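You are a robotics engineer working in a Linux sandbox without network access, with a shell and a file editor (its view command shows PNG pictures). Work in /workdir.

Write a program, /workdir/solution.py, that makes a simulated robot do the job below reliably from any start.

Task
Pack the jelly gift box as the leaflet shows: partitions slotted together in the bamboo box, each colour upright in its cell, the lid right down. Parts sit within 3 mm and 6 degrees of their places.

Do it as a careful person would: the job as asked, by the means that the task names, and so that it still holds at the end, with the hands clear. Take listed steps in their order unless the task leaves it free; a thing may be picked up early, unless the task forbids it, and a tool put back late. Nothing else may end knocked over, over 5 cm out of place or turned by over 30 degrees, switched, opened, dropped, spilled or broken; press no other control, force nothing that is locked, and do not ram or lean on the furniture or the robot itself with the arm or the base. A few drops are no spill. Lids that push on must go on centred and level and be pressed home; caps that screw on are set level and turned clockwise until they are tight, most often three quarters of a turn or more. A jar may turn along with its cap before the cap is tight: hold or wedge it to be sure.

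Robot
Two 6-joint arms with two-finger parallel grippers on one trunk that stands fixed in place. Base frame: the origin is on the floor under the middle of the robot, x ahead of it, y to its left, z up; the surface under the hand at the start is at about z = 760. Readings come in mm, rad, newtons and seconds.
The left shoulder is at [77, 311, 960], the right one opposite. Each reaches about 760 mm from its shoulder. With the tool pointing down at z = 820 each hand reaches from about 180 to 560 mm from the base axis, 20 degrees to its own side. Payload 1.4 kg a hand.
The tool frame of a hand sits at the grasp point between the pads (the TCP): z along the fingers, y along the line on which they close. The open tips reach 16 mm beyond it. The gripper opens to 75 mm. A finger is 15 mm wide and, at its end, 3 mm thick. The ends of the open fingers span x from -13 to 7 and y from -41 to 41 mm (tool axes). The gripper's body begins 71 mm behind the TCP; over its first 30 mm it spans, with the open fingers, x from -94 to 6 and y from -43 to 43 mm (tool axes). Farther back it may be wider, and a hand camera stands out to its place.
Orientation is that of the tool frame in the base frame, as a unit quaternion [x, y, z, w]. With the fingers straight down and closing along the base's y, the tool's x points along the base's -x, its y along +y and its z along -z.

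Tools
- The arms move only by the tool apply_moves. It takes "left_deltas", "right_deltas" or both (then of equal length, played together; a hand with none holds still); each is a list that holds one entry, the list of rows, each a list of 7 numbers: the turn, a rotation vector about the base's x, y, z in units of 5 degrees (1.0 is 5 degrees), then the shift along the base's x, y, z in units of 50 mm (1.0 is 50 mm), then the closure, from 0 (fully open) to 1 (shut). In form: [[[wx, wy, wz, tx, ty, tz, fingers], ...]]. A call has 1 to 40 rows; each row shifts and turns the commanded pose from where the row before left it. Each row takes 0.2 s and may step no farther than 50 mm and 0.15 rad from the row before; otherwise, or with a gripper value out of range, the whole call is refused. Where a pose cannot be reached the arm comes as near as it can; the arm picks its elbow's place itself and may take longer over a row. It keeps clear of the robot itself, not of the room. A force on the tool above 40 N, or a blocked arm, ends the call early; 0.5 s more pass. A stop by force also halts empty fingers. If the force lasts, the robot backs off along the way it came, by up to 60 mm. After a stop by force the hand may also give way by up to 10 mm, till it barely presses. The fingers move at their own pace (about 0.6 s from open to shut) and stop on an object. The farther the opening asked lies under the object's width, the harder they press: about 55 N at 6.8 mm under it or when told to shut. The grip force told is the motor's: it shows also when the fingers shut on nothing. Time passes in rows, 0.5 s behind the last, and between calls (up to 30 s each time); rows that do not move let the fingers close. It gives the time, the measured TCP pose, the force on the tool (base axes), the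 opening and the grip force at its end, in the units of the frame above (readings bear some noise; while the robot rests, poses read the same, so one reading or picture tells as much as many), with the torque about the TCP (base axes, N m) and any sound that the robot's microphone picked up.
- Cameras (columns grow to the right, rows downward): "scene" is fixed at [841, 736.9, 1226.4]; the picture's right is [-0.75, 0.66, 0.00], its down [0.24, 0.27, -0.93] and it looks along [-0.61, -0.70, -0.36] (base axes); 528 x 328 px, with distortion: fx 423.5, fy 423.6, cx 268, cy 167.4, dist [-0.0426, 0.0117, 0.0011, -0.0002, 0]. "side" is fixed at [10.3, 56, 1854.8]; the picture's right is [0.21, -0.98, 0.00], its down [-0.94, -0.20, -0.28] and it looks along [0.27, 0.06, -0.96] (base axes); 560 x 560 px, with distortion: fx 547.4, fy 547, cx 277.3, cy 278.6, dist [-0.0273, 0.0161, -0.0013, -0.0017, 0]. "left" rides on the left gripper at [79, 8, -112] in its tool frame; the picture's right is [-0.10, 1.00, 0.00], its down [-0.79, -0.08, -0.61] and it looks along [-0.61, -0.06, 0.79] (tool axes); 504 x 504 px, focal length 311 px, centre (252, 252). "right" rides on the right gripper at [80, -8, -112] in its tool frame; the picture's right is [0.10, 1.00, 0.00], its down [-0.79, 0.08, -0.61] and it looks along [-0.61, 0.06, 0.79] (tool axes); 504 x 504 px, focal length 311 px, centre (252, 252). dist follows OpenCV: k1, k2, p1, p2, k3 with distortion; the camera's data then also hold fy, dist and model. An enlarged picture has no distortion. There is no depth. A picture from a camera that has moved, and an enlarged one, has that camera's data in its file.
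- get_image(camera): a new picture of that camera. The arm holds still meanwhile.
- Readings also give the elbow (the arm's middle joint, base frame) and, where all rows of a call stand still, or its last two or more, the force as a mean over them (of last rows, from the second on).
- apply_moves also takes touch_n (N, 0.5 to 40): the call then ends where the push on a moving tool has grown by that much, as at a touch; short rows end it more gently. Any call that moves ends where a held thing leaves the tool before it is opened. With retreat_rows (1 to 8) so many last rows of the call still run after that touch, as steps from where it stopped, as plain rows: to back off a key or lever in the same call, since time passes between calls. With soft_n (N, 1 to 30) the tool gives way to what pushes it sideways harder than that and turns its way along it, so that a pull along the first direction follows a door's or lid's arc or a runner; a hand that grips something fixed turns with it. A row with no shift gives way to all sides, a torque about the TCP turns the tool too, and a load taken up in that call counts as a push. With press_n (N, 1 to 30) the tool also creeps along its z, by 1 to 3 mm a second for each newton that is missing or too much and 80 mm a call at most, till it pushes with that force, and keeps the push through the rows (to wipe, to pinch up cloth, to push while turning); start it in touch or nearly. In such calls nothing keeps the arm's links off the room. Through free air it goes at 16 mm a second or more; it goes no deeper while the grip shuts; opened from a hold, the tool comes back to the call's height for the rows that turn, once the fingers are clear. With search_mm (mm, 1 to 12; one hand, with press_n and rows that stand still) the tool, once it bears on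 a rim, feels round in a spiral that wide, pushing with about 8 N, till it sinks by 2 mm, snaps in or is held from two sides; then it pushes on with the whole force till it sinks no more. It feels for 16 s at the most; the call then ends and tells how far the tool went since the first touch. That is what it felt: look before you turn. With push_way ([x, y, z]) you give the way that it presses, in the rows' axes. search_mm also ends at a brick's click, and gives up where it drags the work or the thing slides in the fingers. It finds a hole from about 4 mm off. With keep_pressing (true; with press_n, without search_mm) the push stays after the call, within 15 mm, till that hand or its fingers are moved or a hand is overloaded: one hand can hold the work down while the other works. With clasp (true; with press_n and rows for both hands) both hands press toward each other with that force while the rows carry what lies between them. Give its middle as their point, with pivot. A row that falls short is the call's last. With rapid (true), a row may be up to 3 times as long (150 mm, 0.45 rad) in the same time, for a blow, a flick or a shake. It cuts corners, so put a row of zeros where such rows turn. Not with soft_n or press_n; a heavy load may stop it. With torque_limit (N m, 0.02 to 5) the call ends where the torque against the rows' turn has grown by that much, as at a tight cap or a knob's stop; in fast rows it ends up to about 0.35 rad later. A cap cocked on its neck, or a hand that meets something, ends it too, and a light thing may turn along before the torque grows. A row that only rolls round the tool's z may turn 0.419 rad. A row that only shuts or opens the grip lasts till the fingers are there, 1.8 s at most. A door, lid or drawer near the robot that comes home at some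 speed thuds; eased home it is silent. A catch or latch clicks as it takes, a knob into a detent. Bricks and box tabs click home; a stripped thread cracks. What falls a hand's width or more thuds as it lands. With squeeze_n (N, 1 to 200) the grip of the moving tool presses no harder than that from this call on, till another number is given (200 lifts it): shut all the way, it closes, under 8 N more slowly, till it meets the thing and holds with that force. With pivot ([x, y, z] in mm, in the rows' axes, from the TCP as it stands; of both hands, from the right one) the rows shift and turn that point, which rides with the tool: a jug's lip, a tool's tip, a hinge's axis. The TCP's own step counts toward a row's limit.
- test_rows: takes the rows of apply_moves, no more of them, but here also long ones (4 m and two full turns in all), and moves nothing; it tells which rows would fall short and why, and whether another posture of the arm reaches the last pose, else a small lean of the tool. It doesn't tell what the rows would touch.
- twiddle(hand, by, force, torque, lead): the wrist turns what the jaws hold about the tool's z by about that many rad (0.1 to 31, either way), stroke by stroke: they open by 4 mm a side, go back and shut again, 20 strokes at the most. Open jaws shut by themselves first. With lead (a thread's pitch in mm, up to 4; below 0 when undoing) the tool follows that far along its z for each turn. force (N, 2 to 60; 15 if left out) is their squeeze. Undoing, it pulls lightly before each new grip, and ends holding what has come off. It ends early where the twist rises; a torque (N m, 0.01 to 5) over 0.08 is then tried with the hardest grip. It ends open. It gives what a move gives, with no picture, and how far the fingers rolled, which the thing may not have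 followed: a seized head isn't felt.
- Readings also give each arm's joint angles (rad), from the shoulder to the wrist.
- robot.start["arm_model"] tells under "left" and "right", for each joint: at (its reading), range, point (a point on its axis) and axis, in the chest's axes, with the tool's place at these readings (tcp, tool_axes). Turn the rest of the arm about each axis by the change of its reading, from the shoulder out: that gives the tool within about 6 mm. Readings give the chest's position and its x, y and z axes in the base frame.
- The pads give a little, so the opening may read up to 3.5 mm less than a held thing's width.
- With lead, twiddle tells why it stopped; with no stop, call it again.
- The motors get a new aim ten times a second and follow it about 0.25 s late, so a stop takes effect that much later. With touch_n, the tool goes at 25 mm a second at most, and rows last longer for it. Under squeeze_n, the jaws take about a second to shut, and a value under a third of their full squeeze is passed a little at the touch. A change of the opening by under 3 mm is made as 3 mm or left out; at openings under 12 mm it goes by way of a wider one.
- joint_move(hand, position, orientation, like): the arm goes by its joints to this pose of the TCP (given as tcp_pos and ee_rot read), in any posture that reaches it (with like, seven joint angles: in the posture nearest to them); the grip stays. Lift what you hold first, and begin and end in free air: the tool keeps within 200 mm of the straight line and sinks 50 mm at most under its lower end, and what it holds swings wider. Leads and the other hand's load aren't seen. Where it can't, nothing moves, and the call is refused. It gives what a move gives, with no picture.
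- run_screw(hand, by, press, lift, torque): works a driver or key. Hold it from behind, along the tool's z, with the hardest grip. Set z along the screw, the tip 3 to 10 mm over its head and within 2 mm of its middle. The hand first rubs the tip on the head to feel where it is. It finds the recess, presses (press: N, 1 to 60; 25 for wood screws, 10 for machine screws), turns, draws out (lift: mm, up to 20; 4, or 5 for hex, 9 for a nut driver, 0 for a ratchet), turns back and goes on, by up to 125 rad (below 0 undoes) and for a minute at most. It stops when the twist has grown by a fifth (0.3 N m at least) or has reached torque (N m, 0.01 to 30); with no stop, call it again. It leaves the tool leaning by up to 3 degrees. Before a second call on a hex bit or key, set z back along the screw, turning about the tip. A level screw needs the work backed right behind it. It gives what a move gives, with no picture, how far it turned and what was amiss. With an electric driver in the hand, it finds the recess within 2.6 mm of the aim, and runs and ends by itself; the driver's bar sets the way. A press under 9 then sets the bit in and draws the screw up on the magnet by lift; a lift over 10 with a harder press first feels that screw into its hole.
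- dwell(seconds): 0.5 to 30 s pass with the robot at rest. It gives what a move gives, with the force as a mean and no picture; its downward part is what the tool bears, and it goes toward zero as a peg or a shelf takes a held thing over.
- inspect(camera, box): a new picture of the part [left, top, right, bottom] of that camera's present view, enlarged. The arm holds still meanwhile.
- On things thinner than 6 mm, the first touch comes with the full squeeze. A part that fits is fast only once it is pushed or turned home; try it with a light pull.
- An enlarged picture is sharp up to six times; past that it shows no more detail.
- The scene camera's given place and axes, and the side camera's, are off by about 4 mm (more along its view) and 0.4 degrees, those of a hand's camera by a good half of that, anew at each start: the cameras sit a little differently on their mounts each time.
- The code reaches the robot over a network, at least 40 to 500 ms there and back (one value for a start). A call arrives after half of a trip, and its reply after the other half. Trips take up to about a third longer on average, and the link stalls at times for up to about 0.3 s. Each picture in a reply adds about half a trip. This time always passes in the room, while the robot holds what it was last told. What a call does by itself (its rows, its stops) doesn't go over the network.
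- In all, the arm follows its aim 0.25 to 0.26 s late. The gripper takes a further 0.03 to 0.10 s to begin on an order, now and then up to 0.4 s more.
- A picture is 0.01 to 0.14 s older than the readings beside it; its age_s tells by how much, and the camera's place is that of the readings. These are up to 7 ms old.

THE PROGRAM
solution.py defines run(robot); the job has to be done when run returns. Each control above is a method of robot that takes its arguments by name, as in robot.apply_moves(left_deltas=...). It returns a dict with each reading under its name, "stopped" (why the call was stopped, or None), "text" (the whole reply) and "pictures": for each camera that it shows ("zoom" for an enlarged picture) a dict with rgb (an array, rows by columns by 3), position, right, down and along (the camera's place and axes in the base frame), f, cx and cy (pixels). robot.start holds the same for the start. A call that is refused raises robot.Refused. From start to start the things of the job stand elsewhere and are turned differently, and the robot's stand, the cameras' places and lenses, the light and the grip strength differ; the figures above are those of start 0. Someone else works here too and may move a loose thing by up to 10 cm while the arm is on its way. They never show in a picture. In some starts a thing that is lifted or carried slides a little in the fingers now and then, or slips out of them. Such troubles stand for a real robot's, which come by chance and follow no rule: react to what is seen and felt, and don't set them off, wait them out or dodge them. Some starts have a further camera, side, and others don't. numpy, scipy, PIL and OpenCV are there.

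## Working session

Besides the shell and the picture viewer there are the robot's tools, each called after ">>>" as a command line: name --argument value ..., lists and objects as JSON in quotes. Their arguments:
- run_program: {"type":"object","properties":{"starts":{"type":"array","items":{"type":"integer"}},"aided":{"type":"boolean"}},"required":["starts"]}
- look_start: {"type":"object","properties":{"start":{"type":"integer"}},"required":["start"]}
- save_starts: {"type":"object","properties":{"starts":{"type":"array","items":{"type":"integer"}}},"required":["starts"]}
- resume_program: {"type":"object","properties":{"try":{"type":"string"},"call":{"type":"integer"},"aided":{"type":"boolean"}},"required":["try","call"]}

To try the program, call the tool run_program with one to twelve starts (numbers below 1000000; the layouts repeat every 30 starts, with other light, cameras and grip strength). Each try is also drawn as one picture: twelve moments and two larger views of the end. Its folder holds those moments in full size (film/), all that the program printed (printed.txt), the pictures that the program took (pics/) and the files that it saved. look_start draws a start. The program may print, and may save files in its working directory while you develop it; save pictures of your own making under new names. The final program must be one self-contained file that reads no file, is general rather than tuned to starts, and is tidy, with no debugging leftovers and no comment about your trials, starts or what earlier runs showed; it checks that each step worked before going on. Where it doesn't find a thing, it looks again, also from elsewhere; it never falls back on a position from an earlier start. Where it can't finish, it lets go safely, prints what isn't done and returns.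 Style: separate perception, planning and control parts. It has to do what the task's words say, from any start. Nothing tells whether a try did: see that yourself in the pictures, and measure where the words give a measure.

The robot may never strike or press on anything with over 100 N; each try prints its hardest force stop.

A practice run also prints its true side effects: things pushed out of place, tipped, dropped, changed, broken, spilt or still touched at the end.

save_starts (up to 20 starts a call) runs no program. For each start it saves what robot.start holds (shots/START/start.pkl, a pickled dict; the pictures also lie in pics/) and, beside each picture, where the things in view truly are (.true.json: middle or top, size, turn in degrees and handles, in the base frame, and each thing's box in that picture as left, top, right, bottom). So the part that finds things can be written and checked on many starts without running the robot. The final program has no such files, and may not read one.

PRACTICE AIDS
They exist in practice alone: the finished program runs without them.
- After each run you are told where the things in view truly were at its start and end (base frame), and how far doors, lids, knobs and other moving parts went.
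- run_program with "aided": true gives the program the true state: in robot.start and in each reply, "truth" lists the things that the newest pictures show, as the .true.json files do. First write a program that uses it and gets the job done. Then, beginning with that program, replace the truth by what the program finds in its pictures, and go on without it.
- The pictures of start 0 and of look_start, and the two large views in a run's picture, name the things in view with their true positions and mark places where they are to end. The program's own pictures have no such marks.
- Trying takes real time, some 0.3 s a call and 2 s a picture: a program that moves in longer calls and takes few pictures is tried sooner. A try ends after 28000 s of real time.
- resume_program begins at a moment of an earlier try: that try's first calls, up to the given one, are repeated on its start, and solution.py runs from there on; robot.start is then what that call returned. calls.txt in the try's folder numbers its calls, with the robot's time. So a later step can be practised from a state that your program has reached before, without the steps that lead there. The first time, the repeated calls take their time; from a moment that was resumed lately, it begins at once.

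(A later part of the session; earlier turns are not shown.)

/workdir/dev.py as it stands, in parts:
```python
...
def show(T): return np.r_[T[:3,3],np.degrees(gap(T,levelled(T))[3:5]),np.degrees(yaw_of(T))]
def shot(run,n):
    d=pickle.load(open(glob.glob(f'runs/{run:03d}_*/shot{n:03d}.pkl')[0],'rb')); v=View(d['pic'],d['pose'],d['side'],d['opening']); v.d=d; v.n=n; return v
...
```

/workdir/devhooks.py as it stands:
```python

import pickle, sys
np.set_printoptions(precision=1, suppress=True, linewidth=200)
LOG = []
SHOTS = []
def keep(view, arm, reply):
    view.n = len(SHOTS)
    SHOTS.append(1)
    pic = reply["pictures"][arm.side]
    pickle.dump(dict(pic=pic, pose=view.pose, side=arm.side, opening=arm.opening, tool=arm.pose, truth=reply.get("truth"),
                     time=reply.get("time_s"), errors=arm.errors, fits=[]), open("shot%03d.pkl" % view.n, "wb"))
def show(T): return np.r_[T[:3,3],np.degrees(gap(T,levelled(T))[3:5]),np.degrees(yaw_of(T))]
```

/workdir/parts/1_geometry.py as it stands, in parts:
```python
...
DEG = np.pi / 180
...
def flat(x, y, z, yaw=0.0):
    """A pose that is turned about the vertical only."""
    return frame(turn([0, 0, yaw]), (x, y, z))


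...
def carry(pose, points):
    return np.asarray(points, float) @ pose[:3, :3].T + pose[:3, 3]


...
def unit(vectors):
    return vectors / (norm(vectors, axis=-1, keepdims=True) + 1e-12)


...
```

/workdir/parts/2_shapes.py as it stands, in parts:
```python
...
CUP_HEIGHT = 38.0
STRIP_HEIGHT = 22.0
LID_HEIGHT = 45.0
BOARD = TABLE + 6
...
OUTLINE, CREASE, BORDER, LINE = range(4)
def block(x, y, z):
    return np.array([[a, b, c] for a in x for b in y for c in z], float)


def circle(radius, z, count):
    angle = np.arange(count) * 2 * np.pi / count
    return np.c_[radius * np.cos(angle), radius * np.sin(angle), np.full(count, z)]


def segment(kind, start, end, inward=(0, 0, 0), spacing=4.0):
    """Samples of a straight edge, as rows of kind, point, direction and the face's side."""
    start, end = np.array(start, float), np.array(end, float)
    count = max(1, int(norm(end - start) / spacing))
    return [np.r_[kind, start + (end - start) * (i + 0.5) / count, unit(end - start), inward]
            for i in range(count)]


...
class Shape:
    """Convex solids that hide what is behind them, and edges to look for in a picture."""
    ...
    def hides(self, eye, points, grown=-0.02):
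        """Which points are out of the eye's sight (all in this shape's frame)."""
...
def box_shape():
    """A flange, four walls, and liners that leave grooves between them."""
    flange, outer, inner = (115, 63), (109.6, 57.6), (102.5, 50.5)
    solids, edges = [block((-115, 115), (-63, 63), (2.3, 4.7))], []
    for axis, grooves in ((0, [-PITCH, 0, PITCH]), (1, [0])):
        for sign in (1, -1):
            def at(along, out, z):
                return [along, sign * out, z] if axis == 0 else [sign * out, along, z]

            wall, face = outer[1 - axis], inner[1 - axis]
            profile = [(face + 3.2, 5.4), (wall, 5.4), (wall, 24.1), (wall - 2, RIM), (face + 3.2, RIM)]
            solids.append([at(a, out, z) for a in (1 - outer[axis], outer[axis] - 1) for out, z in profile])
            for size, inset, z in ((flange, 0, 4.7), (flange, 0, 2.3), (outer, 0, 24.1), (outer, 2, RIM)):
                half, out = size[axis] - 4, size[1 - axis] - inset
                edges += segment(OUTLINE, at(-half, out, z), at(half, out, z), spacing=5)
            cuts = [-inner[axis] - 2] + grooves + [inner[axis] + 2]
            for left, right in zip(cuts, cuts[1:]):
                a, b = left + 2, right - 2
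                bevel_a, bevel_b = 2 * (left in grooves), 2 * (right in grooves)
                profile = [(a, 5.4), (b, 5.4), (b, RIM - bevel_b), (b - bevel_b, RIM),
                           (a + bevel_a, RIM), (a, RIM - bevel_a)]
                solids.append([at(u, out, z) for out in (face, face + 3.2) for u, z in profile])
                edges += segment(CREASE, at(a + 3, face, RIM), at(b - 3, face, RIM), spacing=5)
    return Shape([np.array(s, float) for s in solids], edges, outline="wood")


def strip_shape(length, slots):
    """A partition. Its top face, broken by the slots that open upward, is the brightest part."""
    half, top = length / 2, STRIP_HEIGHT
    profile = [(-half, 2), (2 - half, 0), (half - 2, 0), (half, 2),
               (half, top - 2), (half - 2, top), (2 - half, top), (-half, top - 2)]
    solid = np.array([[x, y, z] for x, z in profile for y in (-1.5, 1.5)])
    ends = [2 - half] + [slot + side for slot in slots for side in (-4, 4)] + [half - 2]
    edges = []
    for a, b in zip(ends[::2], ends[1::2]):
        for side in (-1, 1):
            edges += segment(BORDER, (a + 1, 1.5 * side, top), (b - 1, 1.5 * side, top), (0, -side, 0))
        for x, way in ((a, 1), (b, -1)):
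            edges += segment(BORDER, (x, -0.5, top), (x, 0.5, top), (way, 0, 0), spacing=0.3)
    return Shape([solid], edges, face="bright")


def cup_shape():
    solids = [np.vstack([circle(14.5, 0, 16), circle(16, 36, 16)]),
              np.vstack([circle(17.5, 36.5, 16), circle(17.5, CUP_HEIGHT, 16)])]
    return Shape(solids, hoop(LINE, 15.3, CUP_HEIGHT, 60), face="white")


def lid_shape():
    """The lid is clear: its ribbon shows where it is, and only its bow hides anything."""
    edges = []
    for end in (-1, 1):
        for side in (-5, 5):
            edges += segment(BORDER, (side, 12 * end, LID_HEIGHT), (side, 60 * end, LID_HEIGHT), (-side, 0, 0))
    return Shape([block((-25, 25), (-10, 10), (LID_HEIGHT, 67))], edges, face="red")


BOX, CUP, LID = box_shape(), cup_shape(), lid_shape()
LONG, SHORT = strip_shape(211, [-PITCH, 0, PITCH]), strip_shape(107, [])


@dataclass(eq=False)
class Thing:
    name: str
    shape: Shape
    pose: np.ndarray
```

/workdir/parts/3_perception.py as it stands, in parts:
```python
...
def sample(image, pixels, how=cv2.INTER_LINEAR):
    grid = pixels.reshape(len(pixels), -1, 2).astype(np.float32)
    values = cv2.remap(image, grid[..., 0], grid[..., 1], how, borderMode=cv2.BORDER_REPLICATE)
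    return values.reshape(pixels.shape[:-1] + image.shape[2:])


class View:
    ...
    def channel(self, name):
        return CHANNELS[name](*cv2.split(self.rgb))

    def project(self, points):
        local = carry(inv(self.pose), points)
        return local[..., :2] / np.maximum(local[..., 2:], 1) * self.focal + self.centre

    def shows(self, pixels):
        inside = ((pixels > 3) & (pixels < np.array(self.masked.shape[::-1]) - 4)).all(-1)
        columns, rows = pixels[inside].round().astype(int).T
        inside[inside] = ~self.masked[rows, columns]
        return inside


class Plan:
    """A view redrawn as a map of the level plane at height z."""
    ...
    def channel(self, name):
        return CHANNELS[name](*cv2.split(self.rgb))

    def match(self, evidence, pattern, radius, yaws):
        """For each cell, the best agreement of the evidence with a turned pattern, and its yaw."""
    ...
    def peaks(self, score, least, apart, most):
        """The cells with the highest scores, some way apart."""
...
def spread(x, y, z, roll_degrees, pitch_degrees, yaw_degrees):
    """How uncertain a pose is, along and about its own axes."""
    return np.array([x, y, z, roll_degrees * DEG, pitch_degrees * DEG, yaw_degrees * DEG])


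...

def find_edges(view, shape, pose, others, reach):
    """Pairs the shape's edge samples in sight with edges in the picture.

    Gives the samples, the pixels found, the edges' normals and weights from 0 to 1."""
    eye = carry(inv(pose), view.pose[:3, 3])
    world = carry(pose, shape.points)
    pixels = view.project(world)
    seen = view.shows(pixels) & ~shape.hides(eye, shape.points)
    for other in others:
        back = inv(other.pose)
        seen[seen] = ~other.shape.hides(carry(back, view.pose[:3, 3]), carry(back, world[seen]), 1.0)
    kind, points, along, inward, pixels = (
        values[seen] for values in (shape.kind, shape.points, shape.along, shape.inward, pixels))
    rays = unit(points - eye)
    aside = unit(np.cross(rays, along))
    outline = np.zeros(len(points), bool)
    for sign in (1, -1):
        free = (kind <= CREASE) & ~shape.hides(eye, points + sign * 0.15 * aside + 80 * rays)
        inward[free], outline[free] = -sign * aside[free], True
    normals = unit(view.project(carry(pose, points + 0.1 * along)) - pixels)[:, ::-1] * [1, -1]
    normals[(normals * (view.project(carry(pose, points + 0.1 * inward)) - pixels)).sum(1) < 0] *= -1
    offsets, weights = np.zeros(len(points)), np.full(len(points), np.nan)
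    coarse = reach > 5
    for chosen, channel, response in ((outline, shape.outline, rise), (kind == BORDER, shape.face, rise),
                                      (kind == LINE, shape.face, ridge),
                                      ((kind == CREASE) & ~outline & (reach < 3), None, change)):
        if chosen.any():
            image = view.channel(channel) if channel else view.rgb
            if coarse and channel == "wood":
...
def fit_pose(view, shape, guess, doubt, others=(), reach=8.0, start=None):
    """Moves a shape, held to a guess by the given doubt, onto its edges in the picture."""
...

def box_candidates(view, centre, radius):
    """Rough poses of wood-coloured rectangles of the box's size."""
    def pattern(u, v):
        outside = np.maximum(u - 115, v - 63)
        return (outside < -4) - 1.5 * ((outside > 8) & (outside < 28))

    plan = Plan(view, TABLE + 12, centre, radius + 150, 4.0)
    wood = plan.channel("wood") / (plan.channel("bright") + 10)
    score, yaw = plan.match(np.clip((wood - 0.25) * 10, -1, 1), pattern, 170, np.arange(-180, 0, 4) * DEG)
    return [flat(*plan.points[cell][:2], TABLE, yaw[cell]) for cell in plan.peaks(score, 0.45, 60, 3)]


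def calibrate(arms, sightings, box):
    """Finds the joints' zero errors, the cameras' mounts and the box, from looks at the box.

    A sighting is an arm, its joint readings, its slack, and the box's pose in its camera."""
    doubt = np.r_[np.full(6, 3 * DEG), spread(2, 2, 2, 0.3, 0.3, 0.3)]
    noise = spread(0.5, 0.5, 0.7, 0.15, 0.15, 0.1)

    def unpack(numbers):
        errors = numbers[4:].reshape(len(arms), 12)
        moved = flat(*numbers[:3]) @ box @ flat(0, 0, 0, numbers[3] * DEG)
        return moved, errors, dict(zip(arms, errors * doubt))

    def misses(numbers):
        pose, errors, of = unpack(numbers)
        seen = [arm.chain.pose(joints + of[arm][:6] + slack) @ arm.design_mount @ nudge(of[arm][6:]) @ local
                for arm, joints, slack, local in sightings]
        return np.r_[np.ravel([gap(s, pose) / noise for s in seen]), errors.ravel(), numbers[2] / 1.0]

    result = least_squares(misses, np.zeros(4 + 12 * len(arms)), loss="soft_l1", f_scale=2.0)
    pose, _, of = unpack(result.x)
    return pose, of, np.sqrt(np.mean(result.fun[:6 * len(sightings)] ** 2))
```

View /workdir/v/a.png

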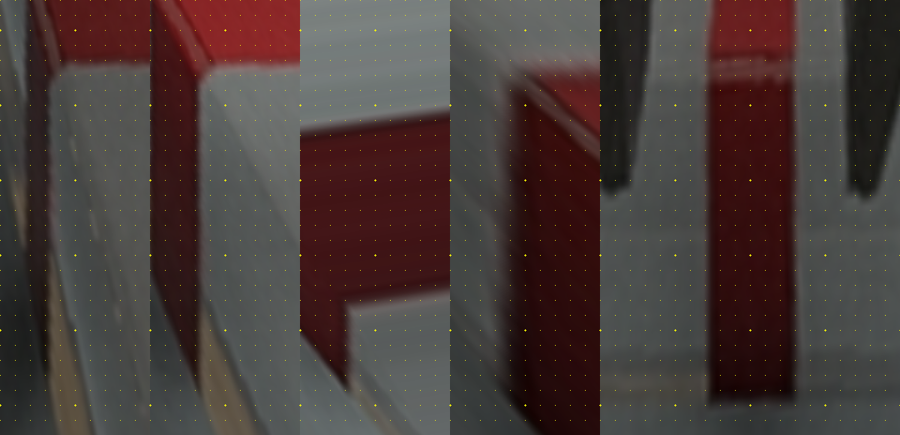

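```bash
cd /workdir; python - <<'E'
import re
s=open('parts/2_shapes.py').read()
a=s.index('def strip_shape'); b=s.index('def cup_shape')
s=s[:a]+'''def strip_shape(length, slots):
    """A partition. Its top face, broken by the slots that open upward, is the brightest part."""
    half, top, low = length / 2, STRIP_HEIGHT, 10.7
    solids, edges = [block((-half, half), (-1.5, 1.5), (0, low))], []
    cuts = [-half - 2] + slots + [half + 2]
    for left, right in zip(cuts, cuts[1:]):
        a, b = left + 2, right - 2
        profile = [(a, low if left in slots else 0), (a, top - (3 if left in slots else 2)), (a + 2, top),
                   (b - 2, top), (b, top - (3 if right in slots else 2)), (b, low if right in slots else 0)]
        solids.append(np.array([[x, y, z] for x, z in profile for y in (-1.5, 1.5)]))
        for side in (-1, 1):
            edges += segment(BORDER, (a + 3, 1.5 * side, top), (b - 3, 1.5 * side, top), (0, -side, 0))
            for x in (a, b):
                edges += segment(CREASE, (x, 1.5 * side, low), (x, 1.5 * side, top - 3))
        for x, z in profile:
            edges += segment(CREASE, (x, -0.6, z), (x, 0.6, z), spacing=0.39)
    return Shape(solids, edges, face="bright")


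'''+s[b:]
a=s.index('def lid_shape'); b=s.index('BOX, CUP, LID')
s=s[:a]+'''def lid_shape():
    """The lid is clear: only its ribbon and its bow show, and hide what is behind them."""
    solids, edges = [block((-24, 24), (-10, 10), (LID_HEIGHT, 67))], []
    for end in (-1, 1):
        profile = [(10 * end, LID_HEIGHT), (60.5 * end, LID_HEIGHT), (62.3 * end, LID_HEIGHT - 2), (62.3 * end, 1)]
        for a, b in zip(profile, profile[1:]):
            solids.append(np.array([[x, y - end * t, z - t / 2] for x in (-5.9, 5.9) for y, z in (a, b)
                                    for t in (0, 0.3)]))
            edges += segment(OUTLINE, (-4.5, *b), (4.5, *b), spacing=1.5)
            for x in (-5.9, 5.9):
                edges += segment(OUTLINE, (x, *a), (x, *b))
    return Shape(solids, edges, outline="red")


'''+s[b:]
s=s.replace('LID_HEIGHT = 45.0','LID_HEIGHT = 45.3')
s=s.replace('''    pose: np.ndarray
''','''    pose: np.ndarray = None
''')
open('parts/2_shapes.py','w').write(s)

s=open('parts/3_perception.py').read()
s=s.replace('''def find_edges(view, shape, pose, others, reach):
    """Pairs the shape's edge samples in sight with edges in the picture.

    Gives the samples, the pixels found, the edges' normals and weights from 0 to 1."""
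    eye = carry(inv(pose), view.pose[:3, 3])
    world = carry(pose, shape.points)
    pixels = view.project(world)
    seen = view.shows(pixels) & ~shape.hides(eye, shape.points)
    for other in others:
        back = inv(other.pose)
        seen[seen] = ~other.shape.hides(carry(back, view.pose[:3, 3]), carry(back, world[seen]), 1.0)
    kind, points, along, inward, pixels = (
        values[seen] for values in (shape.kind, shape.points, shape.along, shape.inward, pixels))
    rays''','''def in_sight(view, shape, pose, others):
    """Which of a shape's edge samples the view shows."""
    eye, world = view.pose[:3, 3], carry(pose, shape.points)
    seen = view.shows(view.project(world)) & ~shape.hides(carry(inv(pose), eye), shape.points)
    for other in others:
        back = inv(other.pose)
        seen[seen] = ~other.shape.hides(carry(back, eye), carry(back, world[seen]), 1.0)
    return seen


def edge_normals(view, pose, points, along):
    pixels = view.project(carry(pose, points))
    return pixels, unit(view.project(carry(pose, points + 0.1 * along)) - pixels)[:, ::-1] * [1, -1]


def find_edges(view, shape, pose, others, reach):
    """Pairs the shape's edge samples in sight with edges in the picture.

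    Gives the samples, the pixels found, the edges' normals and weights from 0 to 1."""
    eye, seen = carry(inv(pose), view.pose[:3, 3]), in_sight(view, shape, pose, others)
    kind, points, along, inward = (values[seen] for values in (shape.kind, shape.points, shape.along, shape.inward))
    rays''')
s=s.replace('''    for sign in (1, -1):
        free = (kind''','''    for sign in (1, -1) if shape.outline else ():
        free = (kind''')
s=s.replace('''    normals = unit(view.project(carry(pose, points + 0.1 * along)) - pixels)[:, ::-1] * [1, -1]
    normals[''','''    pixels, normals = edge_normals(view, pose, points, along)
    normals[''')
s=s.replace('''def box_candidates(view, centre, radius):''','''def fit_strip(view, shape, guess, doubt, others=(), reach=8.0):
    """Like fit_pose. A partition's few cross edges lie close together and look alike, so its
    place along its length is first searched for with all of them at once."""
    pose = fit_pose(view, shape, guess, np.r_[0.01, doubt[1:]], others, reach).pose
    cross = in_sight(view, shape, pose, others) & (shape.kind == CREASE)
    if cross.any():
        shifts = np.arange(-3 * doubt[0], 3 * doubt[0], 0.1)
        scores = []
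        for shift in shifts:
            pixels, normals = edge_normals(view, pose @ flat(shift, 0, 0), shape.points[cross], shape.along[cross])
            sides = sample(view.rgb, pixels[:, None] + np.array([-0.7, 0.7])[:, None] * normals[:, None])
            scores.append(np.sqrt(norm(sides[:, 0] - sides[:, 1], axis=1) + 4).sum() - (shift / doubt[0]) ** 2)
        pose = pose @ flat(shifts[np.argmax(scores)], 0, 0)
    return fit_pose(view, shape, guess, doubt, others, 2.0, start=pose)


def box_candidates(view, centre, radius):''')
s=s.replace('''def calibrate(''','''def strip_candidates(view, shape, centre, radius, z):
    """Rough poses of thin, pale bars of a partition's length."""
    half = shape.corners[:, 0].max()

    def pattern(u, v):
        return ((u < half - 2) * ((v < 1.6) - 0.3 * ((v > 4) & (v < 8)))
                - 1.5 * ((u > half + 3) & (u < half + 16) & (v < 1.6)))

    plan = Plan(view, z + STRIP_HEIGHT, centre, radius + half, 1.5)
    bright = plan.channel("bright")
    pale = (bright - cv2.morphologyEx(bright, cv2.MORPH_OPEN, np.ones((6, 6)))) / 12 - 1.5
    evidence = np.clip(np.minimum(pale, plan.channel("wood") / 5), -1, 1)
    score, yaw = plan.match(evidence, pattern, half + 16, np.arange(-180, 0, 80 / half) * DEG)
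    return [flat(*plan.points[cell][:2], z, yaw[cell]) for cell in plan.peaks(score, 0.4, 20, 6)]


def lid_candidates(view, centre, radius, z):
    """Rough poses of red bands with a bow across their middle."""
    def pattern(u, v):
        return (((u < 5) & (v < 58)) | ((u < 20) & (v < 7))) - 0.4 * ((u > 10) & (u < 24) & (v > 22) & (v < 60))

    plan = Plan(view, z + LID_HEIGHT, centre, radius + 60, 2.0)
    red, green, blue = cv2.split(plan.rgb)
    evidence = np.clip(((red - np.maximum(green, blue)) - 2 * np.abs(green - blue)) / (red + 20) * 10 - 1.5, -1, 1)
    score, yaw = plan.match(evidence, pattern, 66, np.arange(-180, 0, 3) * DEG)
    return [flat(*plan.points[cell][:2], z, yaw[cell]) for cell in plan.peaks(score, 0.5, 40, 3)]


def cup_candidates(view, centre, radius, z):
    """Rough poses of the white rings that are printed on the cups' tops."""
    def pattern(u, v):
        r = np.hypot(u, v)
        return (np.abs(r - 15.3) < 0.7) - 0.5 * (np.abs(r - 12.8) < 0.9)

    plan = Plan(view, z + CUP_HEIGHT, centre, radius + 20, 0.8)
    white = plan.channel("white")
    line = white - cv2.morphologyEx(white, cv2.MORPH_OPEN, np.ones((5, 5)))
    score, _ = plan.match(np.clip(line / 10 - 1, -1, 1), pattern, 17, [0])
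    return [flat(*plan.points[cell][:2], z) for cell in plan.peaks(score, 0.35, 25, 16)]


def cup_colour(view, pose):
    """The name of the colour of a cup's top, or None if it has none."""
    pixels = view.project(carry(pose, np.vstack([circle(r, CUP_HEIGHT, 24) for r in (9, 11, 13)])))
    colour = np.median(sample(view.rgb, pixels[:, None])[view.shows(pixels), 0], axis=0)
    hue, saturation, _ = cv2.cvtColor(colour.reshape(1, 1, 3).astype(np.float32), cv2.COLOR_RGB2HSV)[0, 0]
    names = ((13, "red"), (65, "orange"), (170, "green"), (245, "blue"), (325, "purple"), (361, "red"))
    return next(name for limit, name in names if hue < limit) if saturation > 0.18 else None


def calibrate(''')
open('parts/3_perception.py','w').write(s)
E
cat > t6.py <<'E'
from dev import *
t=time.time()
for n in (0,13,14,15,16,17,18):
    v=shot(11,n)
    for sh in (LONG,SHORT):
        t=time.time(); C=strip_candidates(v,sh,(330,-320),130,766); t=time.time()-t
        for c in C:
            f=fit_strip(v,sh,c,spread(3,3,2,.3,.3,2),reach=6); print(n,'L' if sh is LONG else 'S',show(f.pose),'%.2f %d'%(f.support,f.count),'%.1f'%t)
for n in (0,13,19,22,24,26):
    v=shot(11,n); t=time.time(); C=lid_candidates(v,(480,-300) if n<26 else (400,200),200,766); t=time.time()-t
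    for c in C:
        f=fit_pose(v,LID,c,spread(5,5,3,2,2,3),reach=12); print(n,'lid',show(f.pose),'%.2f %d'%(f.support,f.count),'%.1f'%t)
for n in (0,7,26,27,29):
    v=shot(11,n); t=time.time(); C=cup_candidates(v,(400,200),200,764); t=time.time()-t
    F=[fit_pose(v,CUP,c,spread(4,4,3,.5,.5,.1),reach=3) for c in C]
    print(n,'%.1f'%t,[(int(f.pose[0,3]),int(f.pose[1,3]),round(float(f.support),2),int(f.count),cup_colour(v,f.pose)) for f in F if f.count])
E
python t6.py
```

```text
0 S [ 457.23 -145.01  766.04   -0.      0.   -177.66] 0.57 30 2.0
13 L [ 373.64 -318.67  765.69    0.01   -0.01  -89.42] 0.89 150 6.0
13 L [ 373.37 -343.32  766.81   -0.02   -0.    -89.45] 0.56 91 6.0
13 L [ 372.58 -290.4   767.35    0.02   -0.    -89.44] 0.50 81 6.0
13 L [ 373.15 -367.01  767.83   -0.     -0.    -89.37] 0.61 101 6.0
13 L [ 373.12 -266.69  765.72    0.02   -0.01  -89.5 ] 0.74 124 6.0
13 L [ 373.67 -374.9   766.9    -0.04   -0.01  -89.38] 0.56 93 6.0
13 S [ 339.74 -318.89  765.8     0.01   -0.01  -89.49] 0.89 59 1.9
13 S [ 305.81 -319.07  766.12    0.01   -0.    -89.53] 0.89 59 1.9
13 S [ 416.6  -173.93  765.04    0.     -0.04   -0.39] 0.59 42 1.9
13 S [ 372.8  -261.02  766.22    0.01   -0.    -89.48] 0.87 62 1.9
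13 S [ 271.98 -319.36  765.96   -0.     -0.01  -89.63] 0.92 61 1.9
13 S [ 373.45 -370.34  767.21    0.01   -0.    -89.31] 0.87 59 1.9
14 L [ 373.58 -318.48  765.02   -0.11   -0.    -89.79] 0.82 122 5.7
14 L [ 373.56 -296.31  765.98    0.      0.02  -89.8 ] 0.58 75 5.7
14 L [ 373.9  -331.3   768.77    0.05    0.01  -89.81] 0.54 76 5.7
14 L [ 373.38 -266.36  764.74   -0.16   -0.    -89.78] 0.78 88 5.7
14 L [ 271.05 -369.77  764.73    0.01    0.02  -90.14] 0.57 54 5.7
14 L [ 306.34 -299.97  766.57   -0.02    0.01  -89.97] 0.49 50 5.7
14 S [ 271.44 -318.75  765.07   -0.06    0.01  -90.05] 0.99 67 2.1
14 S [ 306.36 -319.1   766.63   -0.04    0.01  -89.96] 1.00 60 2.1
14 S [ 271.98 -303.37  765.72    0.02    0.01  -90.15] 0.74 50 2.1
14 S [ 373.7  -323.42  766.24   -0.03   -0.    -89.82] 0.68 46 2.1
14 S [ 373.78 -366.15  765.41    0.01    0.    -89.83] 0.72 51 2.1
14 S [ 373.6  -304.23  766.04    0.      0.    -89.87] 0.63 43 2.1
15 L [ 272.24 -299.1   766.98   -0.02    0.01  -89.9 ] 0.46 47 6.1
15 L [ 272.41 -277.28  767.27   -0.04    0.01  -89.93] 0.58 49 6.1
15 L [ 373.72 -362.89  765.66    0.04   -0.    -89.53] 0.59 52 6.1
15 L [ 272.41 -318.7   767.22   -0.02    0.01  -89.93] 0.51 56 6.1
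15 L [ 373.9  -370.15  765.02   -0.06   -0.01  -89.58] 0.82 77 6.1
15 L [ 373.1  -328.16  767.69   -0.03   -0.01  -89.55] 0.58 47 6.1
15 S [ 339.5  -318.79  766.2    -0.04    0.01  -89.71] 0.94 64 1.9
15 S [ 339.63 -343.17  766.16    0.      0.    -89.65] 0.59 42 1.9
15 S [ 271.93 -319.15  766.35   -0.02    0.01  -89.9 ] 1.00 60 1.9
15 S [ 339.42 -301.68  766.06    0.      0.01  -89.81] 0.65 44 1.9
15 S [ 305.84 -319.21  766.8    -0.03    0.    -89.72] 1.00 40 1.9
15 S [ 305.77 -344.67  766.16   -0.01    0.    -89.71] 0.56 29 1.9
16 L [ 373.48 -318.08  765.11   -0.14   -0.03  -89.46] 0.99 140 5.5
16 L [ 373.38 -310.13  765.07    0.01   -0.01  -89.35] 0.66 104 5.5
16 L [ 372.92 -345.56  766.43    0.01   -0.01  -89.35] 0.61 80 5.5
16 L [ 371.5  -273.2   767.41   -0.1    -0.01  -89.42] 0.58 76 5.5
16 L [ 373.34 -265.4   764.39    0.06   -0.02  -89.35] 0.81 103 5.5
16 L [ 374.08 -369.94  765.05   -0.05   -0.02  -89.39] 0.93 98 5.5
16 S [ 271.25 -318.48  765.2    -0.07    0.01  -89.68] 1.00 68 2.1
16 S [ 338.93 -318.61  766.45   -0.     -0.    -89.47] 0.98 63 2.1
16 S [ 372.96 -322.61  765.96   -0.09   -0.01  -89.47] 0.82 56 2.1
16 S [ 372.54 -302.94  766.29   -0.04   -0.01  -89.39] 0.82 56 2.1
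16 S [ 372.77 -348.12  766.74   -0.01   -0.01  -89.38] 0.73 52 2.1
16 S [ 371.65 -268.47  767.1    -0.02   -0.01  -89.43] 0.88 60 2.1
17 L [ 374.33 -318.72  765.39   -0.05   -0.01  -89.58] 0.88 143 5.8
17 L [ 374.19 -332.73  765.8     0.06   -0.01  -89.51] 0.58 94 5.8
17 L [ 374.55 -297.97  764.74    0.     -0.01  -89.55] 0.56 92 5.8
17 L [ 373.27 -270.86  766.5    -0.03   -0.01  -89.56] 0.64 99 5.8
17 L [ 373.24 -262.64  766.48    0.03   -0.01  -89.53] 0.63 93 5.8
17 L [ 535.11 -186.41  766.14   -0.06    0.    -89.22] 0.70 65 5.8
17 S [ 340.45 -318.84  765.4     0.     -0.01  -89.63] 0.91 60 1.9
17 S [ 426.04 -181.51  766.11   -0.      0.04 -178.47] 0.51 35 1.9
17 S [ 374.29 -374.24  766.16   -0.     -0.01  -89.55] 0.91 60 1.9
17 S [ 340.01 -298.24  766.21   -0.02   -0.    -89.66] 0.61 40 1.9
17 S [ 372.93 -267.13  767.04    0.06   -0.01  -89.53] 0.83 59 1.9
17 S [ 442.59 -180.79  765.49    0.     -0.02 -177.81] 0.46 31 1.9
18 L [ 374.14 -319.65  765.81   -0.02   -0.02  -89.54] 0.93 152 6.4
18 L [ 373.61 -334.41  766.77    0.01   -0.01  -89.52] 0.65 102 6.4
18 L [ 373.3  -293.26  766.74    0.     -0.01  -89.53] 0.60 87 6.4
18 L [ 373.87 -267.68  765.54   -0.02   -0.02  -89.55] 0.85 116 6.4
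18 L [ 374.5  -371.55  765.94   -0.02   -0.02  -89.52] 0.71 111 6.4
18 L [ 373.62 -259.59  765.82    0.04   -0.01  -89.51] 0.65 78 6.4
18 S [ 340.25 -319.76  766.06    0.03   -0.02  -89.61] 1.00 66 1.9
18 S [ 373.65 -372.74  767.22   -0.05   -0.01  -89.56] 0.77 55 1.9
18 S [ 374.24 -392.84  766.57    0.     -0.01  -89.53] 0.66 45 1.9
18 S [ 373.67 -345.05  766.84   -0.05   -0.01  -89.59] 0.73 52 1.9
18 S [ 340.18 -332.99  766.39    0.03   -0.01  -89.61] 0.69 49 1.9
18 S [ 340.04 -295.66  766.18   -0.02   -0.01  -89.67] 0.70 43 1.9
13 lid [ 478.83 -317.97  764.04   -0.28    0.65  -89.69] 0.93 66 0.9
19 lid [ 480.95 -317.93  764.72   -0.32    0.2   -89.57] 0.92 72 0.9
22 lid [ 480.7  -316.57  765.17    0.36    0.01  -89.45] 0.81 55 0.9
24 lid [ 480.33 -319.44  765.35   -0.22    0.42  -89.87] 0.81 44 1.0
0 0.3 [(448, 142, 1.0, 60, 'purple'), (380, 213, 1.0, 60, 'blue'), (380, 142, 1.0, 60, 'orange'), (449, 213, 1.0, 60, 'green'), (316, 125, 0.95, 38, 'red'), (450, 285, 0.88, 53, 'red'), (381, 286, 0.7, 31, 'green')]
7 0.1 []
26 0.3 [(381, 137, 1.0, 60, 'orange'), (385, 204, 1.0, 60, 'blue'), (318, 122, 1.0, 60, 'red'), (455, 267, 1.0, 60, 'red'), (388, 271, 1.0, 60, 'green'), (448, 133, 1.0, 60, 'purple'), (449, 199, 0.58, 35, 'green'), (312, 179, 1.0, 36, 'purple')]
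27 0.2 [(388, 269, 1.0, 60, 'green'), (321, 272, 1.0, 60, 'orange'), (453, 265, 1.0, 60, 'red'), (380, 135, 1.0, 60, 'orange'), (312, 177, 1.0, 60, 'purple'), (445, 200, 1.0, 25, 'green')]
29 0.2 [(386, 201, 1.0, 60, 'blue'), (453, 198, 1.0, 60, 'green'), (320, 120, 1.0, 60, 'red'), (313, 177, 0.95, 57, 'purple')]
```

```bash
cd /workdir && ls && cat build.py && cat parts/1_geometry.py parts/2_shapes.py
```

```text
an1.py
an2.py
an3.py
an4.py
an5.py
an6.py
an7.py
arm0.py
build.py
dev.py
devhooks.py
exp2.py
exp3.py
exp4.py
fit7.pkl
g1.py
g2.py
kin.py
m.py
mont.py
parts
pics
reach.py
runs
shots
solution.py
start0
t1.py
t2.py
t3.py
t4.py
t5.py
t6.py
v
vis0.py
import glob,sys,re
# build.py [final | job file]
final='final' in sys.argv
parts=sorted(glob.glob('parts/[0-9]*.py'))
extra=[a for a in sys.argv[1:] if a.endswith('.py')]
src=''.join(open(p).read() for p in parts)
if final: src=''.join(l for l in src.splitlines(True) if '#DEV' not in l)
else: src+=open('devhooks.py').read()+''.join(open(p).read() for p in extra)
compile(src,'solution.py','exec'); open('solution.py','w').write(src); print(len(src.splitlines()),'lines')
"""Packs the jelly gift box: partitions, then cups by colour, then the lid.

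Lengths are in mm and angles in radians, unless a name says degrees. A pose is a 4x4 matrix.
The parts of this file: geometry, shapes, perception, planning, control, and the job itself.
"""
from dataclasses import dataclass

import cv2
import numpy as np
from numpy.linalg import inv, norm
from scipy.optimize import least_squares
from scipy.spatial import ConvexHull
from scipy.spatial.transform import Rotation

DEG = np.pi / 180
TABLE = 760.0


class Trouble(Exception):
    """A step did not come out as planned."""


# ======================================================================================
# Geometry
# ======================================================================================

def frame(rotation=np.eye(3), origin=(0, 0, 0)):
    pose = np.eye(4)
    pose[:3, :3], pose[:3, 3] = rotation, origin
    return pose


def turn(vector):
    return cv2.Rodrigues(np.asarray(vector, float))[0]


def flat(x, y, z, yaw=0.0):
    """A pose that is turned about the vertical only."""
    return frame(turn([0, 0, yaw]), (x, y, z))


def nudge(step):
    """The pose of a shift (first three numbers) and a rotation vector (last three)."""
    return frame(turn(step[3:]), step[:3])


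def raised(pose, height):
    return flat(0, 0, height) @ pose


def at_height(pose, z):
    return raised(pose, z - pose[2, 3])


def carry(pose, points):
    return np.asarray(points, float) @ pose[:3, :3].T + pose[:3, 3]


def gap(goal, start):
    """The shift and the rotation vector that lead from start to goal, in their common frame."""
    rotation = cv2.Rodrigues(goal[:3, :3] @ start[:3, :3].T)[0].ravel()
    return np.concatenate([goal[:3, 3] - start[:3, 3], rotation])


def between(start, goal, part):
    step = gap(goal, start) * part
    return frame(turn(step[3:]) @ start[:3, :3], start[:3, 3] + step[:3])


def wrap(angle, period=2 * np.pi):
    return (angle + period / 2) % period - period / 2


def yaw_of(pose):
    return np.arctan2(pose[1, 0], pose[0, 0])


def tilt_of(pose):
    return np.arccos(np.clip(pose[2, 2], -1, 1))


def levelled(pose):
    return flat(*pose[:3, 3], yaw_of(pose))


def unit(vectors):
    return vectors / (norm(vectors, axis=-1, keepdims=True) + 1e-12)


def hand_pose(point, yaw=0.0, pitch=0.0):
    """Fingers down. At yaw 0 they close along y, with the camera on the -x side; a positive
    pitch swings their tips away from that side."""
    return frame(turn([0, 0, yaw]) @ turn([0, np.pi - pitch, 0]), point)


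class Chain:
    """The kinematics of one arm."""

    JOINTS = [0, 1, 3, 4, 5, 6]

    def __init__(self, start, side):
        model, chest = start["arm_model"][side], np.array(start["chest position"])
        self.zero = np.array(model["at"])[self.JOINTS]
        self.limits = np.array(model["range"])[self.JOINTS]
        self.points = np.array(model["point"])[self.JOINTS] + chest
        self.axes = unit(np.array(model["axis"])[self.JOINTS])
        axes = Rotation.from_matrix(np.array(model["tool_axes"]).T).as_matrix()
        self.tool = frame(axes, model["tcp"] + chest)

    def links(self, joints):
        """The tool's pose, and each joint's axis and a point on it."""
        rotation, shift, axes, points = np.eye(3), np.zeros(3), [], []
        for axis, point, angle in zip(self.axes, self.points, joints - self.zero):
            axes.append(rotation @ axis)
            points.append(rotation @ point + shift)
            rotation = rotation @ turn(axis * angle)
            shift = points[-1] - rotation @ point
        return frame(rotation, shift) @ self.tool, np.array(axes), np.array(points)

    def pose(self, joints):
        return self.links(joints)[0]

    def solve(self, goal, joints):
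        """The joints for a pose, searched from the given ones, and how far they miss it."""
        scale = np.array([1, 1, 1, 200, 200, 200.0])
        for _ in range(25):
            pose, axes, points = self.links(joints)
            error = gap(goal, pose) * scale
            miss = norm(error)
            if miss < 0.01:
                break
            slope = np.c_[np.cross(axes, pose[:3, 3] - points), axes] * scale
            step = np.linalg.solve(slope @ slope.T + (0.01 + 2 * miss) * np.eye(6), slope @ error)
            joints = joints + step * min(1, 0.4 / np.abs(step).max())
        return joints, miss


# ======================================================================================
# Shapes: what the things look like. Each has its origin in the middle of its foot.
# ======================================================================================

FLOOR = 5.0             # the box's floor, over its foot
RIM = 27.0
PITCH = 52.0            # from cell to cell
CUP_HEIGHT = 38.0
STRIP_HEIGHT = 22.0
LID_HEIGHT = 45.3
BOARD = TABLE + 6
TRAY = TABLE + 4

# How an edge shows: only against the background; also as a crease; as the border of a
# coloured face; as a thin bright line.
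OUTLINE, CREASE, BORDER, LINE = range(4)


def block(x, y, z):
    return np.array([[a, b, c] for a in x for b in y for c in z], float)


def circle(radius, z, count):
    angle = np.arange(count) * 2 * np.pi / count
    return np.c_[radius * np.cos(angle), radius * np.sin(angle), np.full(count, z)]


def segment(kind, start, end, inward=(0, 0, 0), spacing=4.0):
    """Samples of a straight edge, as rows of kind, point, direction and the face's side."""
    start, end = np.array(start, float), np.array(end, float)
    count = max(1, int(norm(end - start) / spacing))
    return [np.r_[kind, start + (end - start) * (i + 0.5) / count, unit(end - start), inward]
            for i in range(count)]


def hoop(kind, radius, z, count):
    return [np.r_[kind, p, -p[1] / radius, p[0] / radius, 0, 0, 0, 0] for p in circle(radius, z, count)]


class Shape:
    """Convex solids that hide what is behind them, and edges to look for in a picture."""

    def __init__(self, solids, edges, outline=None, face=None):
        self.outline, self.face = outline, face
        self.corners = np.vstack(solids)
        planes = [np.unique(ConvexHull(solid).equations.round(5), axis=0) for solid in solids]
        most = max(map(len, planes))
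        self.planes = np.array([np.resize(p, (most, 4)) for p in planes])
        edges = np.array(edges)
        self.kind, self.points, self.along, self.inward = edges[:, 0], edges[:, 1:4], edges[:, 4:7], edges[:, 7:]

    def hides(self, eye, points, grown=-0.02):
        """Which points are out of the eye's sight (all in this shape's frame)."""
        normals = self.planes[..., :3].reshape(-1, 3).T
        size = (len(points),) + self.planes.shape[:2]
        room = grown - self.planes[..., 3] - (points @ normals).reshape(size)
        rate = (unit(eye - points) @ normals).reshape(size)
        rate[np.abs(rate) < 1e-9] = 1e-9
        enter = np.where(rate < 0, room / rate, 0.3).max(2)
        leave = np.where(rate > 0, room / rate, 1e9).min(2)
        return (np.maximum(enter, 0.3) < leave).any(1)


def box_shape():
    """A flange, four walls, and liners that leave grooves between them."""
    flange, outer, inner = (115, 63), (109.6, 57.6), (102.5, 50.5)
    solids, edges = [block((-115, 115), (-63, 63), (2.3, 4.7))], []
    for axis, grooves in ((0, [-PITCH, 0, PITCH]), (1, [0])):
        for sign in (1, -1):
            def at(along, out, z):
                return [along, sign * out, z] if axis == 0 else [sign * out, along, z]

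            wall, face = outer[1 - axis], inner[1 - axis]
            profile = [(face + 3.2, 5.4), (wall, 5.4), (wall, 24.1), (wall - 2, RIM), (face + 3.2, RIM)]
            solids.append([at(a, out, z) for a in (1 - outer[axis], outer[axis] - 1) for out, z in profile])
            for size, inset, z in ((flange, 0, 4.7), (flange, 0, 2.3), (outer, 0, 24.1), (outer, 2, RIM)):
                half, out = size[axis] - 4, size[1 - axis] - inset
                edges += segment(OUTLINE, at(-half, out, z), at(half, out, z), spacing=5)
            cuts = [-inner[axis] - 2] + grooves + [inner[axis] + 2]
            for left, right in zip(cuts, cuts[1:]):
                a, b = left + 2, right - 2
                bevel_a, bevel_b = 2 * (left in grooves), 2 * (right in grooves)
                profile = [(a, 5.4), (b, 5.4), (b, RIM - bevel_b), (b - bevel_b, RIM),
                           (a + bevel_a, RIM), (a, RIM - bevel_a)]
                solids.append([at(u, out, z) for out in (face, face + 3.2) for u, z in profile])
                edges += segment(CREASE, at(a + 3, face, RIM), at(b - 3, face, RIM), spacing=5)
    return Shape([np.array(s, float) for s in solids], edges, outline="wood")


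def strip_shape(length, slots):
    """A partition. Its top face, broken by the slots that open upward, is the brightest part."""
    half, top, low = length / 2, STRIP_HEIGHT, 10.7
    solids, edges = [block((-half, half), (-1.5, 1.5), (0, low))], []
    cuts = [-half - 2] + slots + [half + 2]
    for left, right in zip(cuts, cuts[1:]):
        a, b = left + 2, right - 2
        profile = [(a, low if left in slots else 0), (a, top - (3 if left in slots else 2)), (a + 2, top),
                   (b - 2, top), (b, top - (3 if right in slots else 2)), (b, low if right in slots else 0)]
        solids.append(np.array([[x, y, z] for x, z in profile for y in (-1.5, 1.5)]))
        for side in (-1, 1):
            edges += segment(BORDER, (a + 3, 1.5 * side, top), (b - 3, 1.5 * side, top), (0, -side, 0))
            for x in (a, b):
                edges += segment(CREASE, (x, 1.5 * side, low), (x, 1.5 * side, top - 3))
        for x, z in profile:
            edges += segment(CREASE, (x, -0.6, z), (x, 0.6, z), spacing=0.39)
    return Shape(solids, edges, face="bright")


def cup_shape():
    solids = [np.vstack([circle(14.5, 0, 16), circle(16, 36, 16)]),
              np.vstack([circle(17.5, 36.5, 16), circle(17.5, CUP_HEIGHT, 16)])]
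    return Shape(solids, hoop(LINE, 15.3, CUP_HEIGHT, 60), face="white")


def lid_shape():
    """The lid is clear: only its ribbon and its bow show, and hide what is behind them."""
    solids, edges = [block((-24, 24), (-10, 10), (LID_HEIGHT, 67))], []
    for end in (-1, 1):
        profile = [(10 * end, LID_HEIGHT), (60.5 * end, LID_HEIGHT), (62.3 * end, LID_HEIGHT - 2), (62.3 * end, 1)]
        for a, b in zip(profile, profile[1:]):
            solids.append(np.array([[x, y - end * t, z - t / 2] for x in (-5.9, 5.9) for y, z in (a, b)
                                    for t in (0, 0.3)]))
            edges += segment(OUTLINE, (-4.5, *b), (4.5, *b), spacing=1.5)
            for x in (-5.9, 5.9):
                edges += segment(OUTLINE, (x, *a), (x, *b))
    return Shape(solids, edges, outline="red")


BOX, CUP, LID = box_shape(), cup_shape(), lid_shape()
LONG, SHORT = strip_shape(211, [-PITCH, 0, PITCH]), strip_shape(107, [])


@dataclass(eq=False)
class Thing:
    name: str
    shape: Shape
    pose: np.ndarray = None
```

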